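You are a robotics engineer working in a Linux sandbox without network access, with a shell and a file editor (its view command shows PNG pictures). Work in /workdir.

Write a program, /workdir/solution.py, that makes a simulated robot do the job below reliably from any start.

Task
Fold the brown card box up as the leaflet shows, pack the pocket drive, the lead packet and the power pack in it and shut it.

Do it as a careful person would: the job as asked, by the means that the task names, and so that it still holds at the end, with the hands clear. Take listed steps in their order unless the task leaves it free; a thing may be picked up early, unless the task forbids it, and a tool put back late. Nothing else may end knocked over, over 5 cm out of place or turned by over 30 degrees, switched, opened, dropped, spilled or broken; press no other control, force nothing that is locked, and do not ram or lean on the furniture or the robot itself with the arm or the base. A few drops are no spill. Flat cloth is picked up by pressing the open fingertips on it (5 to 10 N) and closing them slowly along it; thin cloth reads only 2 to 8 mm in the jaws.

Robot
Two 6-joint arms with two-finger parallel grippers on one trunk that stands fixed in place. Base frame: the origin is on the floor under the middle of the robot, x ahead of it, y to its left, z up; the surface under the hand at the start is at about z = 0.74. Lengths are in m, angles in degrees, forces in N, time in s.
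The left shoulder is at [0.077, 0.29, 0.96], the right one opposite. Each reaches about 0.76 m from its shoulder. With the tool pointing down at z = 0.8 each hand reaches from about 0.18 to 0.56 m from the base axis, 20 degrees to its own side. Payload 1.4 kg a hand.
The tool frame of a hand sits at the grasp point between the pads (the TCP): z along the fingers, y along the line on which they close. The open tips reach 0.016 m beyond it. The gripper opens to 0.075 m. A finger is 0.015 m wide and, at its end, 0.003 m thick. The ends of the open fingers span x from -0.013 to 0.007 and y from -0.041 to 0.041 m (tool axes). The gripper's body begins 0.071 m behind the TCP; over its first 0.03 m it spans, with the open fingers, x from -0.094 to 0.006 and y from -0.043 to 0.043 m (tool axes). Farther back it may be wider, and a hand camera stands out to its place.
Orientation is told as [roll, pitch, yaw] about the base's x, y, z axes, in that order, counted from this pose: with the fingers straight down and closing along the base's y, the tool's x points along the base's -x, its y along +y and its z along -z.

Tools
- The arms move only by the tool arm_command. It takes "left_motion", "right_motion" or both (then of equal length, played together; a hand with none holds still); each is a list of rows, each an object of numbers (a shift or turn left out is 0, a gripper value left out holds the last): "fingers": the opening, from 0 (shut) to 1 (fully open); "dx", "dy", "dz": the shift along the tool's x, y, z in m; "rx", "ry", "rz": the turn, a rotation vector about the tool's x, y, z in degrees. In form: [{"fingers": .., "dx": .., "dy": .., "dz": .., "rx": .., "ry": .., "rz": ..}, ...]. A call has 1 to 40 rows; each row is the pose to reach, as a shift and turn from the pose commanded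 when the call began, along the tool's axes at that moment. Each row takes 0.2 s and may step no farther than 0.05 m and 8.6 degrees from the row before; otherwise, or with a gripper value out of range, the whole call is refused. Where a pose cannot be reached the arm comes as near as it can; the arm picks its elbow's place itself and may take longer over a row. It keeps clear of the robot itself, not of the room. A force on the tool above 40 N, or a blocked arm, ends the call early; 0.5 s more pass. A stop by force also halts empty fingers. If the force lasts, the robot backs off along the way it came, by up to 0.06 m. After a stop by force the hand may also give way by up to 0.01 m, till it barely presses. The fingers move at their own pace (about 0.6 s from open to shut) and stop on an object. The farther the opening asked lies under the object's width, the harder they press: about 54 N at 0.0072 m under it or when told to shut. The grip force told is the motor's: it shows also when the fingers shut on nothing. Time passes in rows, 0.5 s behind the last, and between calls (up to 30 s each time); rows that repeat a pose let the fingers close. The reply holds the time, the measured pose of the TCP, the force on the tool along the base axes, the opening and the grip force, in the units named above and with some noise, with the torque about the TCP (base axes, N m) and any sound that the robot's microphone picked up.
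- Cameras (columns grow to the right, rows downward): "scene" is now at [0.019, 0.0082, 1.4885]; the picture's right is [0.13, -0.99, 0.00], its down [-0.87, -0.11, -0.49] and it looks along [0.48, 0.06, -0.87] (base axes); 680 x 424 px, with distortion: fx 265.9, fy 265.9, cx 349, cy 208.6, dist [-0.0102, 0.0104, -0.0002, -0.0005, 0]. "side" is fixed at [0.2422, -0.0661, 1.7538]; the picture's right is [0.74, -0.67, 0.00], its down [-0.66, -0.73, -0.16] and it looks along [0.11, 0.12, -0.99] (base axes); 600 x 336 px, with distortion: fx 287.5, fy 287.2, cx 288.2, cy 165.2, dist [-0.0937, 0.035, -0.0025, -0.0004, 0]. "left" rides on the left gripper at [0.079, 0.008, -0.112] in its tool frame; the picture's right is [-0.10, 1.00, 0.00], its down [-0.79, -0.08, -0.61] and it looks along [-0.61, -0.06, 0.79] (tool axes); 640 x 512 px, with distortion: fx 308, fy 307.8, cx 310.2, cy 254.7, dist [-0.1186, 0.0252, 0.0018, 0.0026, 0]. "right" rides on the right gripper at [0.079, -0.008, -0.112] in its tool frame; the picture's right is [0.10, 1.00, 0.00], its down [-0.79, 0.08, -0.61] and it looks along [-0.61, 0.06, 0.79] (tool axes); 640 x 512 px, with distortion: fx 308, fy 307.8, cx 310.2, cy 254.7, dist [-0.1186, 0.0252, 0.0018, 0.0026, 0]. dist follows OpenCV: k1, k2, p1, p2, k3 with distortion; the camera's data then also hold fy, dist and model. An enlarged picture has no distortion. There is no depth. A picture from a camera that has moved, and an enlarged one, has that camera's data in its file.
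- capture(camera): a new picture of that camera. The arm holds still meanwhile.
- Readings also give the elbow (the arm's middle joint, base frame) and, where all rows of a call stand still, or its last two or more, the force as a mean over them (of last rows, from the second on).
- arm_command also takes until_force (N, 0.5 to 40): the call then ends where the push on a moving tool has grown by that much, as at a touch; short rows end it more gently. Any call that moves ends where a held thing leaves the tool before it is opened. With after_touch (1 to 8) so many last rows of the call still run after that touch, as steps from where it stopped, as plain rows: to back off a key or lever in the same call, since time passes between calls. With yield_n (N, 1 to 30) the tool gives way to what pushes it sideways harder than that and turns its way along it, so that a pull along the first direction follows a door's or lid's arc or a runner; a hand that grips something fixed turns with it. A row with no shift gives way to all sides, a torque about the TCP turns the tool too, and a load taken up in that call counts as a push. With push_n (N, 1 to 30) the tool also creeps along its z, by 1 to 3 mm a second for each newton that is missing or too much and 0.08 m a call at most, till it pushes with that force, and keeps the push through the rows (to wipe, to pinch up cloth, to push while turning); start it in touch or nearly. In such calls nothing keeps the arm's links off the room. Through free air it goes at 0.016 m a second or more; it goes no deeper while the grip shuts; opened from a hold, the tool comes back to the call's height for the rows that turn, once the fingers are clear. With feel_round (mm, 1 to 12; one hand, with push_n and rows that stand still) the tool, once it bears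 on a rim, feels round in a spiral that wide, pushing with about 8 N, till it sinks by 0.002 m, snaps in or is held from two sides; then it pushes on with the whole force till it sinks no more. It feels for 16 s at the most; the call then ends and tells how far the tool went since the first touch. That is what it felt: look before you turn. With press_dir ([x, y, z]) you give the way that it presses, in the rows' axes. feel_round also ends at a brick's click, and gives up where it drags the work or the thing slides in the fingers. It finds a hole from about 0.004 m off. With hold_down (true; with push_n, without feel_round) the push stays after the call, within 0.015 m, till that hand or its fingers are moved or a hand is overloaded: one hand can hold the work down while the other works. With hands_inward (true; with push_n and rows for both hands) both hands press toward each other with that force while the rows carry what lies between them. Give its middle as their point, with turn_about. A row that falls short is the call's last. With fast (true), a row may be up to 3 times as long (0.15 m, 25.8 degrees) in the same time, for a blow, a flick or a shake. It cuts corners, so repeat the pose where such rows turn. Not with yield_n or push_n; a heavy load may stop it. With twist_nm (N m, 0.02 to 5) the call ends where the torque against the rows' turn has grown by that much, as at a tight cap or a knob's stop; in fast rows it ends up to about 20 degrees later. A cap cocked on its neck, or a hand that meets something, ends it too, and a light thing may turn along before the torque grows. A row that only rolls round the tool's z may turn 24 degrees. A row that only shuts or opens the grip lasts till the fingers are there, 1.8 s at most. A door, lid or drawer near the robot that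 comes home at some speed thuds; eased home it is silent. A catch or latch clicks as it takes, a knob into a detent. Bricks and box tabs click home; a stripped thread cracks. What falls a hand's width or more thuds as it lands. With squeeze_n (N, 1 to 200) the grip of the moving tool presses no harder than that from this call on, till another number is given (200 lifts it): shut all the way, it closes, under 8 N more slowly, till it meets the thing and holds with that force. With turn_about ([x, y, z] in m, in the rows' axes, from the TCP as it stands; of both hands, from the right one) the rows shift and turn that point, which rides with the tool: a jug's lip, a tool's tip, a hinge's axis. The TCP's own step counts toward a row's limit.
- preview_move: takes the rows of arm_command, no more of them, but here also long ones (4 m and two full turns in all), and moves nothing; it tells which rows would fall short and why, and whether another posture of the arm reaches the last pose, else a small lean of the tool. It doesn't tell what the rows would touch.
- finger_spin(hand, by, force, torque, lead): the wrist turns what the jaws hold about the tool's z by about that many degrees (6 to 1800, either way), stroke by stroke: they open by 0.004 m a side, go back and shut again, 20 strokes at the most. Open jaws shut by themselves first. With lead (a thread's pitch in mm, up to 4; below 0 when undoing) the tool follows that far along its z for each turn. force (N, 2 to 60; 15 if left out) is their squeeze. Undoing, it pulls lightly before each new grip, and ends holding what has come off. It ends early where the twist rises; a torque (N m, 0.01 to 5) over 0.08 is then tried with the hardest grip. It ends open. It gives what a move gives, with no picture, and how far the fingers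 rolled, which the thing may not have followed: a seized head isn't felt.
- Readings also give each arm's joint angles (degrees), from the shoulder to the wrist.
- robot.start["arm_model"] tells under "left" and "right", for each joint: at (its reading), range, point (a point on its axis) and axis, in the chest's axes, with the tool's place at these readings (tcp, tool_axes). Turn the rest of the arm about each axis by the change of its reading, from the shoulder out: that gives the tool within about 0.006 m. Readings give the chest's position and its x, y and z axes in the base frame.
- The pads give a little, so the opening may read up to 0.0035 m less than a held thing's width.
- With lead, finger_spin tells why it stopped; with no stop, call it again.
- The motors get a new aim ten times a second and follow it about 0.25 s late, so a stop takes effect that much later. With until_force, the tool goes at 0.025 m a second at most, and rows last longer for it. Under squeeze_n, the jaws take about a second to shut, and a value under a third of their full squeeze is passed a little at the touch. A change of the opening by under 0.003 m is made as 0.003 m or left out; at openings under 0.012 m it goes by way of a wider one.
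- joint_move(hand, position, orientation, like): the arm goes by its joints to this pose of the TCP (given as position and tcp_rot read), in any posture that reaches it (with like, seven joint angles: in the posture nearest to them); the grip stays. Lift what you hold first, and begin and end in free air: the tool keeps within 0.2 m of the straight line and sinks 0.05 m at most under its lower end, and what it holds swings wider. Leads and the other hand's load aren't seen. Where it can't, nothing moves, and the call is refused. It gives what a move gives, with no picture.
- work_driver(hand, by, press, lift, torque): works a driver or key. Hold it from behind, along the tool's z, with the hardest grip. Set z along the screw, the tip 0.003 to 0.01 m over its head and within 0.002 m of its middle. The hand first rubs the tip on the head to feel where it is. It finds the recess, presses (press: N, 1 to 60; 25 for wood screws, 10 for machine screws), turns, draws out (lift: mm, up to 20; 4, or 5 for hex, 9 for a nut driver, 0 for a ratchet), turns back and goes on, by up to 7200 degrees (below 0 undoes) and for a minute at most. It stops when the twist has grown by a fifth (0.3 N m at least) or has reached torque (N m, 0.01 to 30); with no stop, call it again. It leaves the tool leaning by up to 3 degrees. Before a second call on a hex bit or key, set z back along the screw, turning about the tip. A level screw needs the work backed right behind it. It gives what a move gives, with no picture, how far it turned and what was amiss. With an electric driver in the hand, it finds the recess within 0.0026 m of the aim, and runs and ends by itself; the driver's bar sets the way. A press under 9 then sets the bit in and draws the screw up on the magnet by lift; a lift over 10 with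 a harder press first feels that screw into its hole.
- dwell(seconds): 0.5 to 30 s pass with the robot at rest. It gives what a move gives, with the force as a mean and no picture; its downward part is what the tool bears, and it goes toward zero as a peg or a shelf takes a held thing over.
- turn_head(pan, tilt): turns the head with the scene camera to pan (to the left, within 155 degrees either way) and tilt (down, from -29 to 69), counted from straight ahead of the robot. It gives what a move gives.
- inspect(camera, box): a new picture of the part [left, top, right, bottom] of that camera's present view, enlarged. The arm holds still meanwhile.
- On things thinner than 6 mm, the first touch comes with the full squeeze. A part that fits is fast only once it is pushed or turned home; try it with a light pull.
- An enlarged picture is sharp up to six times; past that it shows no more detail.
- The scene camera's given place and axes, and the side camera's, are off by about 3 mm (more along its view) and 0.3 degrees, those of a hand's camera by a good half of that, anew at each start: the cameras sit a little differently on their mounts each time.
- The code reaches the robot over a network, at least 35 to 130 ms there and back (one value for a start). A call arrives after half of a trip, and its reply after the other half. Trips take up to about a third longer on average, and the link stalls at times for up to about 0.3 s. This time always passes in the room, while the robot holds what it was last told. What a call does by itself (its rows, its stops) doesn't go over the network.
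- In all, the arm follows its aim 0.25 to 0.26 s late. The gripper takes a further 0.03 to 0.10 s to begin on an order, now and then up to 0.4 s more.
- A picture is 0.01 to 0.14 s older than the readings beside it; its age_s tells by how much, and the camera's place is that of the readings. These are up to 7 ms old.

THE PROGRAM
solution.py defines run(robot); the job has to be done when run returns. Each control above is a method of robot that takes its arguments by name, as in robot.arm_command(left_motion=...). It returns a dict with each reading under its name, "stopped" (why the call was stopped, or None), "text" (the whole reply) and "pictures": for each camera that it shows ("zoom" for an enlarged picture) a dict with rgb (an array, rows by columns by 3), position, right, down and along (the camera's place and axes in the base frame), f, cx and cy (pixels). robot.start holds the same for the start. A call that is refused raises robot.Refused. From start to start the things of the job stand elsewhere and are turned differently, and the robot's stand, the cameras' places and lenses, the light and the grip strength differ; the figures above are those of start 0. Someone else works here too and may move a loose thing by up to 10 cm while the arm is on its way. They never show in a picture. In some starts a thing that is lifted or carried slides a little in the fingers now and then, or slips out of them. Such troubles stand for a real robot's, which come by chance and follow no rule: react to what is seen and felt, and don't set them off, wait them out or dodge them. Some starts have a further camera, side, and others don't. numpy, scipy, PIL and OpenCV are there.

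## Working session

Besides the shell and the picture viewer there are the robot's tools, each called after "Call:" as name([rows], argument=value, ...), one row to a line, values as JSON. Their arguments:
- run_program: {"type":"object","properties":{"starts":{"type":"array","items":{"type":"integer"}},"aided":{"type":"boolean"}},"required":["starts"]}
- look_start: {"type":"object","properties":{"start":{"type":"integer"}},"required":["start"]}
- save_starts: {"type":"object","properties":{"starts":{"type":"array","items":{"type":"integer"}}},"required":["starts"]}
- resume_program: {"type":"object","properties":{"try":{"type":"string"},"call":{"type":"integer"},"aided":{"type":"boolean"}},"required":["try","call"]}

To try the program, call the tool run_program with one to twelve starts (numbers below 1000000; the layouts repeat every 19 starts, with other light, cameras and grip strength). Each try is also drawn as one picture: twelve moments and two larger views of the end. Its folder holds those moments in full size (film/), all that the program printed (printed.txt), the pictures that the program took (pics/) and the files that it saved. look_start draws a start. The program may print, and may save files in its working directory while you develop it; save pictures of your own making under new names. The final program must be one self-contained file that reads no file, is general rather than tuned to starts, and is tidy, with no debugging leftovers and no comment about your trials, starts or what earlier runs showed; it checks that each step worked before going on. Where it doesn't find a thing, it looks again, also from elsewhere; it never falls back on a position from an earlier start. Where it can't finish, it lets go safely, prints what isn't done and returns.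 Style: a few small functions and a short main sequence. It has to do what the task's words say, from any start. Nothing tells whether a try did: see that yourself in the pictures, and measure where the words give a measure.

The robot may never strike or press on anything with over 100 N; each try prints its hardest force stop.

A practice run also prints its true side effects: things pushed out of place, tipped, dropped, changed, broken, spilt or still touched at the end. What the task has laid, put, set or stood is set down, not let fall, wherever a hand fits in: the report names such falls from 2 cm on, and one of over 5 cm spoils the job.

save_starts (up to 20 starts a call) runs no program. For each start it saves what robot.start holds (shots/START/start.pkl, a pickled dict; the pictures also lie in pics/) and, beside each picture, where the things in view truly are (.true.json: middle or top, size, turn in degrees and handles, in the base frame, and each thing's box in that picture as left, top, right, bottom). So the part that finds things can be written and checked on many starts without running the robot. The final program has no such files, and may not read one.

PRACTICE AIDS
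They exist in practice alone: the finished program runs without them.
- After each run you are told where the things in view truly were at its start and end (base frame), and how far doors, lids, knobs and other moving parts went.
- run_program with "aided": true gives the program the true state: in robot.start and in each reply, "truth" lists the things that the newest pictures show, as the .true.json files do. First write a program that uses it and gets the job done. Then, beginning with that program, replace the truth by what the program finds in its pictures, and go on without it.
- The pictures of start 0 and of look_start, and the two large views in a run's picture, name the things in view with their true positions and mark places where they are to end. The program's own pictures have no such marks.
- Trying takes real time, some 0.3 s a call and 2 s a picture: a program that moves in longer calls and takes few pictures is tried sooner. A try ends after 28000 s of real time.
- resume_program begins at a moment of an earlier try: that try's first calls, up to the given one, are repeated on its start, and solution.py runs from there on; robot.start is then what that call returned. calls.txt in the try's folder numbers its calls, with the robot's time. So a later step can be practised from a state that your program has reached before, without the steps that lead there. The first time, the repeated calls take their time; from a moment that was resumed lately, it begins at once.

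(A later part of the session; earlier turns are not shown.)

```bash
cd /workdir; ls dev dev/src; wc -l dev/src/*.py; cat solution.py
```

```text
dev:
__pycache__
aid.py
arm.py
base.py
build.sh
cal0.pkl
ctl.py
ctl2.py
ed.py
hand_pics.pkl
kin.py
maps.py
mats.pkl
mock.py
mode
model.py
prytest.py
sheet.py
showviews.py
skills.py
sol.py
src
src_045
stub_whole.py
whole.py

dev/src:
10_geometry.py
20_arm.py
30_rig.py
40_vision.py
50_skills.py
60_main.py
  183 dev/src/10_geometry.py
  133 dev/src/20_arm.py
  262 dev/src/30_rig.py
  423 dev/src/40_vision.py
  699 dev/src/50_skills.py
  303 dev/src/60_main.py
 2003 total
import os; os.environ['OMP_NUM_THREADS']='1'
import sys,contextlib; sys.path.insert(0,'/workdir/dev')
from aid import *
def run(robot):
    with open('log.txt','w',buffering=1) as f, contextlib.redirect_stdout(f):
        rig=begin(robot,keep=True)
        ok=attempt(rig,do_job); save(rig)
    print('RESULT',ok,'' if ok else not_done(rig)[:1],'clicks',rig.clicks,[l[9:70].strip() for l in open('log.txt') if l.startswith('Setback')])
```

```bash
cd /workdir; cat dev/src/10_geometry.py dev/src/20_arm.py
```

```text
"""Fold the flat card box, pack three things in it and shut it.

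Lengths are in m and angles in degrees unless noted; a pose is a 4 x 4 matrix. The box frame
has its origin under the middle of the box's floor: x toward the lid, y to the left, z up.
"""
import contextlib
import copy
import itertools
import re

import cv2
import numpy as np
from scipy.spatial import ConvexHull
from scipy.spatial.transform import Rotation

TABLE = 0.74
CARD = 0.0026
HANDS = ('left', 'right')
SIGN = {'left': 1, 'right': -1}
OTHER = {'left': 'right', 'right': 'left'}
X, Y, Z = np.eye(3)
DOWN = np.diag([-1.0, 1.0, -1.0])
TIP = np.array([0.001, 0.0, 0.016])
MAX_OPENING = 0.075


class Setback(Exception):
    """A step could not be planned or did not work."""


# ---------------------------------------------------------------- geometry

def unit(v):
    return np.asarray(v, float) / np.linalg.norm(v, axis=-1, keepdims=True)


def turn(axis, degrees):
    """Rotation matrices about an axis."""
    return Rotation.from_rotvec(np.multiply.outer(degrees, unit(axis)), degrees=True).as_matrix()


def pose(rotation=np.eye(3), place=(0, 0, 0), point=(0, 0, 0)):
    """Poses with that rotation whose own `point` lies at `place`."""
    origin = np.asarray(place, float) - (rotation @ np.asarray(point, float)[..., None])[..., 0]
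    result = np.zeros(origin.shape[:-1] + (4, 4))
    result[..., :3, :3], result[..., :3, 3], result[..., 3, 3] = rotation, origin, 1
    return result


def flat_pose(x, y, yaw, z=TABLE):
    return pose(turn(Z, yaw), (x, y, z))


def yaw_of(frame):
    return np.degrees(np.arctan2(frame[1, 0], frame[0, 0]))


def carry(frame, points):
    """Points of a frame, seen from outside it."""
    points = np.asarray(points, float)
    if points.ndim == 1:
        return frame[..., :3, :3] @ points + frame[..., :3, 3]
    return points @ np.swapaxes(frame[..., :3, :3], -1, -2) + frame[..., None, :3, 3]


def shifted(frame, shift):
    return pose(place=shift) @ frame


def twist(six):
    """The pose given by a shift and a rotation vector in radians."""
    return pose(cv2.Rodrigues(np.array(six[3:], float))[0], six[:3])


def mismatch(a, b):
    """Shift and rotation vector (radians) from pose b to pose a."""
    return np.r_[a[:3, 3] - b[:3, 3], Rotation.from_matrix(a[:3, :3] @ b[:3, :3].T).as_rotvec()]


inv = np.linalg.inv


# ---------------------------------------------------------------- the card blank

def blank_panels():
    """Each panel's parent, a point and the axis of its crease, and its outline when flat."""
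    def mirrored(outline):
        return [(x, -y) for x, y in outline[::-1]]

    def whole(half):
        return half + mirrored(half)

    panels = {
        'floor': (None, (0, 0), X, whole([(-74, 96.7), (74, 96.7)])),
        'front wall': ('floor', (-74, 0), Y, whole([(-117, 98.2), (-74, 98.2)])),
        'wall top': ('front wall', (-116.5, 0), Y, whole([(-124, 93.6), (-117, 93.8)])),
        'inner wall': ('wall top', (-123.8, 0), Y, whole(
            [(-164.5, 36), (-167.5, 38), (-167.5, 69), (-164.5, 71), (-164.5, 91), (-124, 93.6)])),
        'back wall': ('floor', (74, 0), -Y, whole([(74, 96.6), (117.2, 96.6)])),
        'lid': ('back wall', (116.5, 0), -Y, whole([(117.2, 93), (254.6, 93)])),
        'flap': ('lid', (253.7, 0), -Y, whole([(254, 86.4), (289.4, 75.6)]))}
    outlines = {
        'side': [(-70.6, 96.7), (-71.4, 99.8), (-71.4, 139.4), (71.4, 139.4), (71.4, 99.8), (70.6, 96.7)],
        'front ear': [(-70.6, 99.8), (-126.2, 99.8), (-126.2, 127.8), (-106, 137.8), (-70.6, 137.8)],
        'back ear': [(70.6, 99.8), (70.6, 137.8), (101.6, 137.8), (121.4, 127.5), (121.4, 99.8)],
        'wing': [(123.5, 92), (125.5, 100), (131.5, 108), (143, 116.5), (161.5, 126.6), (234.7, 126.6),
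                 (247.5, 92)]}
    for hand, s in SIGN.items():
        for part, parent, point, axis in (('side', 'floor', (0, 96.7 * s), X * s),
                                          ('front ear', f'{hand} side', (-70.6, 0), Y),
                                          ('back ear', f'{hand} side', (70.6, 0), -Y),
                                          ('wing', 'lid', (0, 92 * s), X * s)):
            outline = outlines[part] if s > 0 else mirrored(outlines[part])
            panels[f'{hand} {part}'] = parent, point, axis, outline
    return {name: (parent, np.r_[np.array(point) / 1000, CARD / 2], axis, np.array(outline) / 1000)
            for name, (parent, point, axis, outline) in panels.items()}


PANELS = blank_panels()
CREASES = list(PANELS)[1:]
FRONT = 'front wall', 'wall top', 'inner wall'
TRAY = {'front wall': 89.5, 'wall top': 87, 'inner wall': 92,
        **{f'{hand} {part}': 90 for hand in HANDS for part in ('side', 'front ear')}}


def flat_box(place):
    """The state of a box holds its floor's pose and each crease's angle."""
    return {'floor': place, **dict.fromkeys(CREASES, 0.0)}


def latched(box):
    return box['front wall'] > 80 and box['wall top'] + box['inner wall'] > 165


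def loose_creases(box):
    """The creases that can have moved: those worked on, or next to one, and not held by the latched wall."""
    return [name for name in CREASES if not (latched(box) and name in TRAY)
            and any(box[crease] for crease in (name, PANELS[name][0]) if crease != 'floor')]


def hinge(crease, angle):
    _, point, axis, _ = PANELS[crease]
    return pose(cv2.Rodrigues(axis * np.radians(angle))[0], point, point)


def panel_frames(box):
    """For each panel, the pose that takes its flat outline to where it is."""
    frames = {'floor': box['floor']}
    for name in CREASES:
        frames[name] = frames[PANELS[name][0]] @ hinge(name, box[name])
    return frames


def panel_block(name, frame):
    """The block around a panel: its pose and half size."""
    low, high = PANELS[name][3].min(0), PANELS[name][3].max(0)
    return frame @ pose(place=np.r_[(low + high) / 2, CARD / 2]), np.r_[(high - low) / 2, CARD / 2]


def panel_blocks(box):
    return {name: panel_block(name, frame) for name, frame in panel_frames(box).items()}


def between(low, high):
    """The block between two corners."""
    return pose(place=np.add(low, high) / 2), np.subtract(high, low) / 2


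def block_corners(blocks):
    signs = np.array(list(itertools.product((1, -1), repeat=3)))
    return np.array([carry(frame, signs * half) for frame, half in blocks])


def card_corners(box):
    return block_corners(panel_blocks(box).values())


def block_distance(points, block):
    frame, half = block
    beyond = np.abs((points - frame[:3, 3]) @ frame[:3, :3]) - half
    return np.linalg.norm(np.maximum(beyond, 0), axis=-1) + np.minimum(beyond.max(-1), 0)


# ---------------------------------------------------------------- the arms

JOINTS = [0, 1, 3, 4, 5, 6]
STIFFNESS = np.array([280.0, 420.0, 330.0, 14.0, 13.0, 10.0])  # N m per radian


def hand_balls(opening):
    """Balls (x, y, z, radius) that cover the hand, in the tool frame; the fingers come first."""
    finger = []
    for z, back, thick in ((13, -6, 3), (7, -12, 4), (0, -18, 6), (-7, -24, 8), (-15, -31, 11),
                           (-25, -44, 16), (-37, -64, 23), (-50, -94, 25)):
        radius = max(thick / 2, 2.5)
        for x in np.linspace(back + radius, 6 - radius, int((6 - back) / (2 * radius)) + 1):
            finger += [(x, s * (opening * 500 + thick / 2), z, radius) for s in (1, -1)]
    rail = [(x, y, -68, 15) for x in (-81, -56, -31, -7) for y in (-32, -11, 11, 32)]
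    motor = [(-44, 0, z, 31) for z in (-105, -135, -165)] + [(-80, 0, -92, 18)]
    camera = [(x, 0, -120, 11) for x in (0, 20, 40, 60)] + [(85, 0, -118, 21)]
    return np.array(finger + rail + motor + camera) / 1000


FINGER_BALLS = len(hand_balls(0)) - 25


class Arm:
    """One arm's kinematics (radians), with a fitted model of how the tool lies off its readings."""
    # Expected sizes of the joint offsets, the camera's mount error, the stand's error and the sag.
    SPREAD = np.r_[0.02, 0.02, 0.02, 0.06, 0.02, 0.03, [0.0015] * 3, [0.003] * 3, [0.012] * 3, [0.012] * 3,
                   0.003, 0.003, 0.008, 0.015]

    def __init__(self, model, chest, mount):
        self.mount = mount
        self.given = np.radians(model['at'])[JOINTS]
        self.limits = np.radians(model['range'])[JOINTS]
        self.points = np.array(model['point'])[JOINTS] + chest
        self.axes = unit(np.array(model['axis'])[JOINTS])
        self.tool = pose(Rotation.from_matrix(np.array(model['tool_axes']).T).as_matrix(), model['tcp'] + chest)
        self.errors = np.zeros(len(self.SPREAD))
        self.straight, self.pivots, axes = self.forward(np.zeros(6))
        self.mirror = np.sign(axes[0][2])

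    def forward(self, joints):
        """The tool's pose as read, and each joint's point and axis."""
        rotation, shift, points, axes = np.eye(3), np.zeros(3), np.empty((6, 3)), np.empty((6, 3))
        for i in range(6):
            points[i], axes[i] = rotation @ self.points[i] + shift, rotation @ self.axes[i]
            rotation = rotation @ cv2.Rodrigues(self.axes[i] * (joints[i] - self.given[i]))[0]
            shift = points[i] - rotation @ self.points[i]
        return pose(rotation, shift) @ self.tool, points, axes

    def true_pose(self, joints, errors=None):
        errors = self.errors if errors is None else errors
        tool, points, axes = self.forward(joints)
        middles = np.array([(points[1] + points[2]) / 2, (points[2] + points[3]) / 2, points[4],
                            carry(tool, (-0.044, 0, -0.09))])
        weights = np.array([14.0, 10.0, 9.0, 9.0])
        bent = joints + errors[:6]
        for j in range(1, 5):
            lever = weights[j - 1:] @ (middles[j - 1:] - points[j])
            bent[j] += errors[17 + j] * (lever[0] * axes[j][1] - lever[1] * axes[j][0])
        stand = pose(place=points[0]) @ twist(errors[12:18]) @ pose(place=-points[0])
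        return stand @ self.forward(bent)[0]

    def camera(self, joints, errors=None):
        errors = self.errors if errors is None else errors
        return self.true_pose(joints, errors) @ self.mount @ twist(errors[6:12])

    def calibrate(self, samples):
        """Fit the errors to pairs of joint readings and camera poses; return each pair's misfit."""
        weight, ahead = np.array([1, 1, 1, 0.2, 0.2, 0.2]) / 0.0006, pose(place=0.2 * Z)

        def residual(errors):
            return np.r_[np.ravel([mismatch(self.camera(joints, errors) @ ahead, camera @ ahead) * weight
                                   for joints, camera in samples]), errors / self.SPREAD]

        for _ in range(3):
            now = residual(self.errors)
            slope = np.array([residual(self.errors + step) - now for step in np.eye(len(self.errors)) * 1e-5])
            self.errors = self.errors - np.linalg.lstsq(slope.T / 1e-5, now, rcond=None)[0]
        return np.linalg.norm(residual(self.errors)[:6 * len(samples)].reshape(-1, 6), axis=1) * 0.0006

    def inverse(self, tools):
        """Joints for any number of read poses, their degrees of slack, and balls over the links."""
        base, shoulder, elbow, wrist, pan, roll = self.pivots
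        cross = np.array([roll[0], pan[1], pan[2]])
        motion = tools @ inv(self.straight)
        centre = carry(motion, cross)
        swing = np.arctan2(centre[..., 1] - base[1], centre[..., 0] - base[0])
        out = np.stack([np.cos(swing), np.sin(swing), 0 * swing], -1)
        local = np.stack([out, np.cross(Z, out), 0 * out + Z], -2) @ motion[..., :3, :3]
        pitch = np.arctan2(self.mirror * local[..., 0, 1], self.mirror * local[..., 2, 1])
        ahead = np.sin(pitch)[..., None] * out + np.cos(pitch)[..., None] * Z
        across = np.cos(pitch)[..., None] * out - np.sin(pitch)[..., None] * Z
        at_wrist = centre - ahead * (cross - wrist)[2] - across * (cross - wrist)[0]
        at_shoulder = base + out * (shoulder - base)[0] + Z * (shoulder - base)[2]
        span = at_wrist - at_shoulder
        upper, fore = np.hypot(*(elbow - shoulder)[::2]), np.hypot(*(wrist - elbow)[::2])
        cosine = ((span ** 2).sum(-1) - upper ** 2 - fore ** 2) / (2 * upper * fore)
        bend = np.arccos(np.clip(cosine, -1, 1))
        lift = np.arctan2((span * out).sum(-1), span[..., 2]) - np.arctan2(fore * np.sin(bend),
                                                                         upper + fore * np.cos(bend))
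        first = lift - np.arctan2(*(elbow - shoulder)[::2])
        both = lift + bend - np.arctan2(*(wrist - elbow)[::2])
        joints = np.stack([self.mirror * swing, first, both - first, (pitch - both + np.pi) % (2 * np.pi) - np.pi,
                           np.arccos(np.clip(local[..., 1, 1], -1, 1)),
                           np.arctan2(self.mirror * local[..., 1, 0], -self.mirror * local[..., 1, 2])], -1)
        slack = np.minimum(joints - self.limits[:, 0], self.limits[:, 1] - joints).min(-1)
        at_elbow = at_shoulder + upper * (np.sin(lift)[..., None] * out + np.cos(lift)[..., None] * Z)
        links = [centre - across * 0.04, at_wrist] + [at_wrist + (at_elbow - at_wrist) * s for s in (0.2, 0.45, 0.7, 1)]
        links = np.stack(links, -2)
        return joints, np.degrees(np.minimum(slack, bend / 2 - 0.1)), np.concatenate([links, 0 * links[..., :1] + 0.046], -1)

    def joints_for(self, tool, force=None, point=TIP):
        """The joints to command so that the tool truly has that pose and pushes with that force."""
        guess = tool
        for _ in range(4):
            joints = self.inverse(guess)[0]
            guess = guess @ inv(self.true_pose(joints)) @ tool
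        if force is not None:
            joints = joints + self.levers(joints, point) @ force / STIFFNESS
        return np.clip(joints, self.limits[:, 0] + 0.01, self.limits[:, 1] - 0.01)

    def levers(self, joints, point):
        tool, points, axes = self.forward(joints)
        return np.cross(axes, carry(tool, point) - points)

    def balls(self, tools, opening):
        """Slack of the joints and balls over hand and forearm, for any number of true poses."""
        _, slack, links = self.inverse(tools)
        hand = hand_balls(opening)
        centres = carry(tools, hand[:, :3])
        return slack, np.concatenate([np.concatenate([centres, 0 * centres[..., :1] + hand[:, 3:]], -1), links], -2)
```

```bash
cd /workdir; cat dev/src/30_rig.py
```

```text
PLATE = (-0.2, -0.4, 0.81), (0.17, 0.4, 0.86)  # two corners of the plate that the robot's arms stand on


def given_camera(picture):
    axes = np.transpose([picture['right'], picture['down'], picture['along']])
    return pose(Rotation.from_matrix(axes).as_matrix(), picture['position'])


class Rig:
    """The robot, moved along lists of joint positions, and what is known of the table."""

    def __init__(self, robot):
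        self.robot, self.reading = robot, robot.start
        chest = np.array(robot.start['chest position'])
        self.lenses = robot.start['pictures']
        self.head = given_camera(self.lenses['scene'])
        self.arms = {hand: Arm(robot.start['arm_model'][hand], chest,
                               inv(self.read_tool(hand)) @ given_camera(self.lenses[hand])) for hand in HANDS}
        self.aim = {hand: self.joints(hand) for hand in HANDS}
        self.opening = {hand: robot.start[f'{hand}_width'] for hand in HANDS}
        self.queue, self.adrift = {hand: [] for hand in HANDS}, set()
        self.box, self.mat, self.things, self.packed, self.clicks, self.effort = None, None, {}, set(), 0, 0
        self.fixtures = {'table': between((-1, -1, 0), (2, 1, TABLE)),
                         'plate': between(*PLATE),
                         **{hand: between((0, 0.3 * s - 0.06, 0.86), (0.12, 0.3 * s + 0.06, 1)) for hand, s in SIGN.items()}}

    @property
    def place(self):
        return self.box['floor']

    def set_box(self, box):
        """Take on a new state of the box; what is packed goes along with it."""
        change, self.box = box['floor'] @ inv(self.place), box
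        self.things = {name: (change @ frame if name in self.packed else frame, half)
                       for name, (frame, half) in self.things.items()}

    def read_tool(self, hand):
        rotation = Rotation.from_euler('xyz', self.reading[f'{hand}_tcp_rot'], degrees=True).as_matrix()
        return pose(rotation @ DOWN, self.reading[f'{hand}_position'])

    def joints(self, hand):
        return self.arms[hand].inverse(self.read_tool(hand))[0]

    def tool(self, hand):
        return self.arms[hand].true_pose(self.joints(hand))

    def note(self, reply):
        self.clicks += 'click' in reply['text']
        return reply

    def wait(self, seconds):
        self.reading = self.note(self.robot.dwell(seconds=seconds))

    def turn_head(self, pan, tilt):
        self.robot.turn_head(pan=pan, tilt=tilt)
        self.head = given_camera(self.robot.capture(camera='scene')['pictures']['scene'])

    def jump(self, hand, joints):
        """Go through free air to these joints; the robot's own aim is then known exactly."""
        tool = self.arms[hand].forward(joints)[0]
        angles = Rotation.from_matrix(tool[:3, :3] @ DOWN).as_euler('xyz', degrees=True)
        self.reading = self.note(self.robot.joint_move(hand=hand, position=tool[:3, 3].tolist(), orientation=angles.tolist()))
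        self.aim[hand] = joints
        self.adrift.discard(hand)

    def add(self, hand, tools, step=0.01, opening=None, force=None, point=TIP):
        """Queue rows of `step` through true poses, each with an opening and a force at `point`."""
        arm, rows, tools = self.arms[hand], self.queue[hand], np.reshape(tools, (-1, 4, 4))
        joints, width = rows[-1] if rows else (self.aim[hand], self.opening[hand])
        widths = np.broadcast_to(width if opening is None else opening, len(tools))
        forces = np.broadcast_to(0 * Z if force is None else force, (len(tools), 3))
        for tool, goal_width, push in zip(tools, widths, forces):
            goal, count, excess = arm.joints_for(tool, push, point), 0, 2
            while excess > 1:
                count = max(count + 1, int(np.ceil(count * excess)))
                between = [arm.forward(q)[0] for q in np.linspace(joints, goal, count + 1)]
                moves = np.array([mismatch(a, b) for a, b in zip(between[1:], between)])
                excess = max(np.linalg.norm(moves[:, :3], axis=1).max() / step,
                             np.degrees(np.linalg.norm(moves[:, 3:], axis=1).max()) / min(8.3, step * 600))
            rows += zip(np.linspace(joints, goal, count + 1)[1:], np.linspace(width, goal_width, count + 1)[1:])
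            joints, width = goal, goal_width

    def stay(self, hand, count, opening=None):
        joints, width = self.queue[hand][-1] if self.queue[hand] else (self.aim[hand], self.opening[hand])
        self.queue[hand] += [(joints, width if opening is None else opening)] * count

    def align(self):
        """Let the hand with fewer rows queued wait for the other."""
        for hand in HANDS:
            self.stay(hand, len(self.queue[OTHER[hand]]) - len(self.queue[hand]))

    def rows_of(self, hand, steps):
        start, rows = inv(self.arms[hand].forward(self.aim[hand])[0]), []
        for joints, width in steps:
            move = mismatch(start @ self.arms[hand].forward(joints)[0], np.eye(4))
            values = [*move[:3], *np.degrees(move[3:]), min(width / MAX_OPENING, 1)]
            rows.append(dict(zip(('dx', 'dy', 'dz', 'rx', 'ry', 'rz', 'fingers'), map(float, values))))
        return rows

    def play(self, **options):
        """Carry out the queued rows of both hands together, going on after a slip or a wait for the other arm."""
        movers, hitches = [hand for hand in HANDS if self.queue[hand]], 0
        self.align()
        queue, self.queue = self.queue, {hand: [] for hand in HANDS}
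        while queue['left']:
            motions = {f'{hand}_motion': self.rows_of(hand, queue[hand][:40]) for hand in movers}
            self.reading = self.note(self.robot.arm_command(**motions, **options))
            short = {hand: text for key, text in self.reading.items() for hand in HANDS if key.startswith(f'{hand} hand')}
            trouble = self.reading['stopped'] or ' '.join(short.values())
            done = min(int((re.findall(r'row (\d+)', trouble) + [40])[0]), len(queue['left']))
            for hand in movers:
                self.aim[hand], self.opening[hand] = queue[hand][done - 1]
            if trouble:
                TRACE('stop', *short, trouble, [self.tool(h)[:3, 3] * 1e3 for h in short], [self.tool(h)[:3, 0] * 100 for h in short], [self.reading[f'{hand}_contact_force'] for hand in HANDS])
                movers = HANDS if self.reading['stopped'] else movers
                self.aim.update({hand: self.joints(hand) for hand in (HANDS if self.reading['stopped'] else short)})
                self.adrift.update(short)
                hitches, done = hitches + 1, done - 1
                if hitches > 3 or not re.search('left the tool|other arm', trouble):
                    raise Setback(f'a hand was stopped: {trouble}')
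                for hand in HANDS:
                    joints, width = queue[hand][done]
                    queue[hand][done:done] = [(q, width) for q in np.linspace(self.aim[hand], joints, 4)[1:-1]]
            queue = {hand: queue[hand][done:] for hand in HANDS}

    def bound_for(self, hand):
        """The true poses that a hand's queued rows lead through."""
        return np.array([self.tool(hand)] + [self.arms[hand].true_pose(joints) for joints, _ in self.queue[hand]])


class Rehearsal(Rig):
    """A copy of the rig, with the box elsewhere, that plans an action and stops short of moving."""

    def __init__(self, rig, place):
        vars(self).update(vars(rig), effort=0)
        self.set_box({**rig.box, 'floor': place})

    def align(self, *_):
        raise StopIteration

    add = align

    def effort_of(self, action, *arguments):
        try:
            action(self, *arguments)
        except StopIteration:
            return self.effort
        except Setback:
            return np.inf


# ---------------------------------------------------------------- planning

def orientations(most=65):
    """A grid of tool rotations that point downward, and for each the direction up to the wrist."""
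    leans = [(a, b, 0) for a in range(-70, 71, 10) for b in range(-70, 71, 10) if np.hypot(a, b) <= most]
    tilts = Rotation.from_rotvec(leans, degrees=True).as_matrix()
    grid = (tilts[:, None] @ turn(Z, np.arange(-160.0, 161, 20)) @ DOWN).reshape(-1, 3, 3)
    return grid, -grid[:, :, 2]


def degrees_between(a, b):
    return np.degrees(np.arccos(np.clip(unit(a) @ unit(b), -1, 1)))


MARGIN = np.r_[np.clip(0.002 - (hand_balls(0)[:, 2] - TIP[2]) * 0.16, 0, 0.02), [0.025] * 6]


def obstacles(rig, box):
    change = box['floor'] @ inv(rig.place)
    packed = {name: (change @ rig.things[name][0], rig.things[name][1]) for name in rig.packed}
    return {**rig.fixtures, **rig.things, **packed, **panel_blocks(box)}


def crowding(balls, blocks, touch=(), others=None):
    """How far the balls reach into their margin round the obstacles: 0 is clear, 1 is touching."""
    centres, radii = balls[..., :3], balls[..., 3]
    worst = np.zeros(radii.shape)
    for name, block in blocks.items():
        depth = 1 - (block_distance(centres, block) - radii) / MARGIN
        if name in touch:
            depth[..., :FINGER_BALLS] = 0
        elif name == 'table' or name in PANELS and abs(block[0][2, 3] - TABLE) < CARD:
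            depth[..., :FINGER_BALLS] -= 0.003 / MARGIN[:FINGER_BALLS]
        worst = np.maximum(worst, depth)
    if others is not None:
        near = worst.max(-1) < 1
        squares = (centres[near] ** 2).sum(-1)[..., None] + (others[:, :3] ** 2).sum(-1) - 2 * centres[near] @ others[:, :3].T
        gaps = (np.sqrt(np.abs(squares, dtype=np.float32)) - others[:, 3].astype(np.float32)).min(-1) - radii[near]
        worst[near] = np.maximum(worst[near], 1 - gaps / 0.03)
    return worst.max(-1)


def ranked(rig, hand, paths, taste, opening, states=None, touch=(), others=None):
    """Yield the numbers and costs of clear paths (candidates x steps of poses), the cheapest first."""
    arm, steps = rig.arms[hand], paths.shape[1]
    numbers = np.flatnonzero(np.isfinite(taste))
    joints, slack, _ = arm.inverse(paths[numbers])
    fit = (slack.min(1) > 4) & (np.abs(np.diff(joints, axis=1)).max((1, 2), initial=0) < 1.5)
    cost = (np.asarray(taste)[numbers] + 3 * np.maximum(14 - slack.min(1), 0)
            + 2 * np.maximum(np.degrees(joints[..., 2]).max(1) - 150, 0))
    order = np.argsort(np.where(fit, cost, np.inf))[:fit.sum()]
    numbers, cost = numbers[order], np.r_[cost[order], [np.inf] * 41]
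    scenes, waiting = [obstacles(rig, state) for state in states or [rig.box] * steps], []
    for first in range(0, len(numbers), 40):
        batch = np.arange(first, min(first + 40, len(numbers)))
        crowd = np.zeros(len(batch))
        for k in sorted(range(steps), key=lambda k: k % 3 != 1):
            if len(batch):
                crowd = np.maximum(crowd, crowding(arm.balls(paths[numbers[batch], k], opening)[1], scenes[k], touch, others))
                batch, crowd = batch[crowd < 0.85], crowd[crowd < 0.85]
        waiting = sorted(waiting + list(zip(cost[batch] + 100 * crowd ** 2, numbers[batch])))
        while waiting and waiting[0][0] <= cost[first + 40]:
            yield waiting.pop(0)[::-1]


def commanded(rig, hand, tools, load=0):
    """The poses that the robot is told for pressing down in these ones; by them it keeps clear of itself."""
    arm = rig.arms[hand]
    return np.array([arm.forward(arm.joints_for(tool, -load * Z))[0] for tool in tools])


def allowed(rig, hand, aims):
    """Whether commanded poses stay within the joints' range and off the robot's plate."""
    slack, balls = rig.arms[hand].balls(aims, 0.02)
    return slack.min() > 0.7 and (block_distance(balls[..., :3], rig.fixtures['plate']) > balls[..., 3]).all()


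def swept(rig, hand, path, opening):
    """A thinned set of balls over all that an arm passes through on a path."""
    balls = rig.arms[hand].balls(np.reshape(path, (-1, 4, 4)), opening)[1].reshape(-1, 4)
    return balls[np.unique(np.round(balls / (0.016, 0.016, 0.016, 0.01)), axis=0, return_index=True)[1]]


def standing(rig, hand):
    return swept(rig, hand, rig.tool(hand), rig.opening[hand])


def travel(rig, hand, goal, opening=None):
    """Queue the clearest of a few routes through free air, after the other hand's rows if need be."""
    arm, start, other = rig.arms[hand], rig.bound_for(hand)[-1], OTHER[hand]
    width, ahead = max(rig.opening[hand], opening or 0), rig.bound_for(other)
    ahead = ahead[min(len(rig.queue[hand]), len(ahead) - 1):]
    others = swept(rig, other, ahead[::-2], MAX_OPENING), swept(rig, other, ahead[-1], MAX_OPENING)
    blocks, away, routes = obstacles(rig, rig.box), unit((goal - ahead[-1])[:3, 3] * (1, 1, 0)), []
    for aside, wait, rise, drop in itertools.product((0, 0.06, 0.12), range(len(ahead) < 2, 2), *[(0, 0.06, 0.13)] * 2):
        stops = [shifted(start, Z * rise + away * aside * (rise > 0)), shifted(goal, Z * drop + away * aside), goal]
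        joints, slack, _ = arm.inverse(np.array([start] + stops))
        if slack[1:3].min() < min(2, slack[0] - 1e-6) and rise + drop + aside:
            continue
        way = np.concatenate([np.linspace(a, b, n + 2)[1:-1] for a, b, n in zip(joints, joints[1:], (2, 12, 2))])
        balls = arm.balls(np.array([arm.forward(q)[0] for q in way]), width)[1]
        crowd = np.maximum(crowding(balls, blocks), 1.2 * crowding(balls, {}, others=others[wait])).max()
        routes.append((crowd + rise + drop + aside + 0.1 * wait, len(routes), crowd, wait, stops[0 if rise else 1:]))
        if crowd < 0.05 or aside and min(routes)[2] < 0.5:
            break
    *_, crowd, wait, stops = min(routes)
    TRACE('route', hand, crowd)
    if wait:
        rig.align()
    rig.add(hand, stops, 0.045, opening)
```

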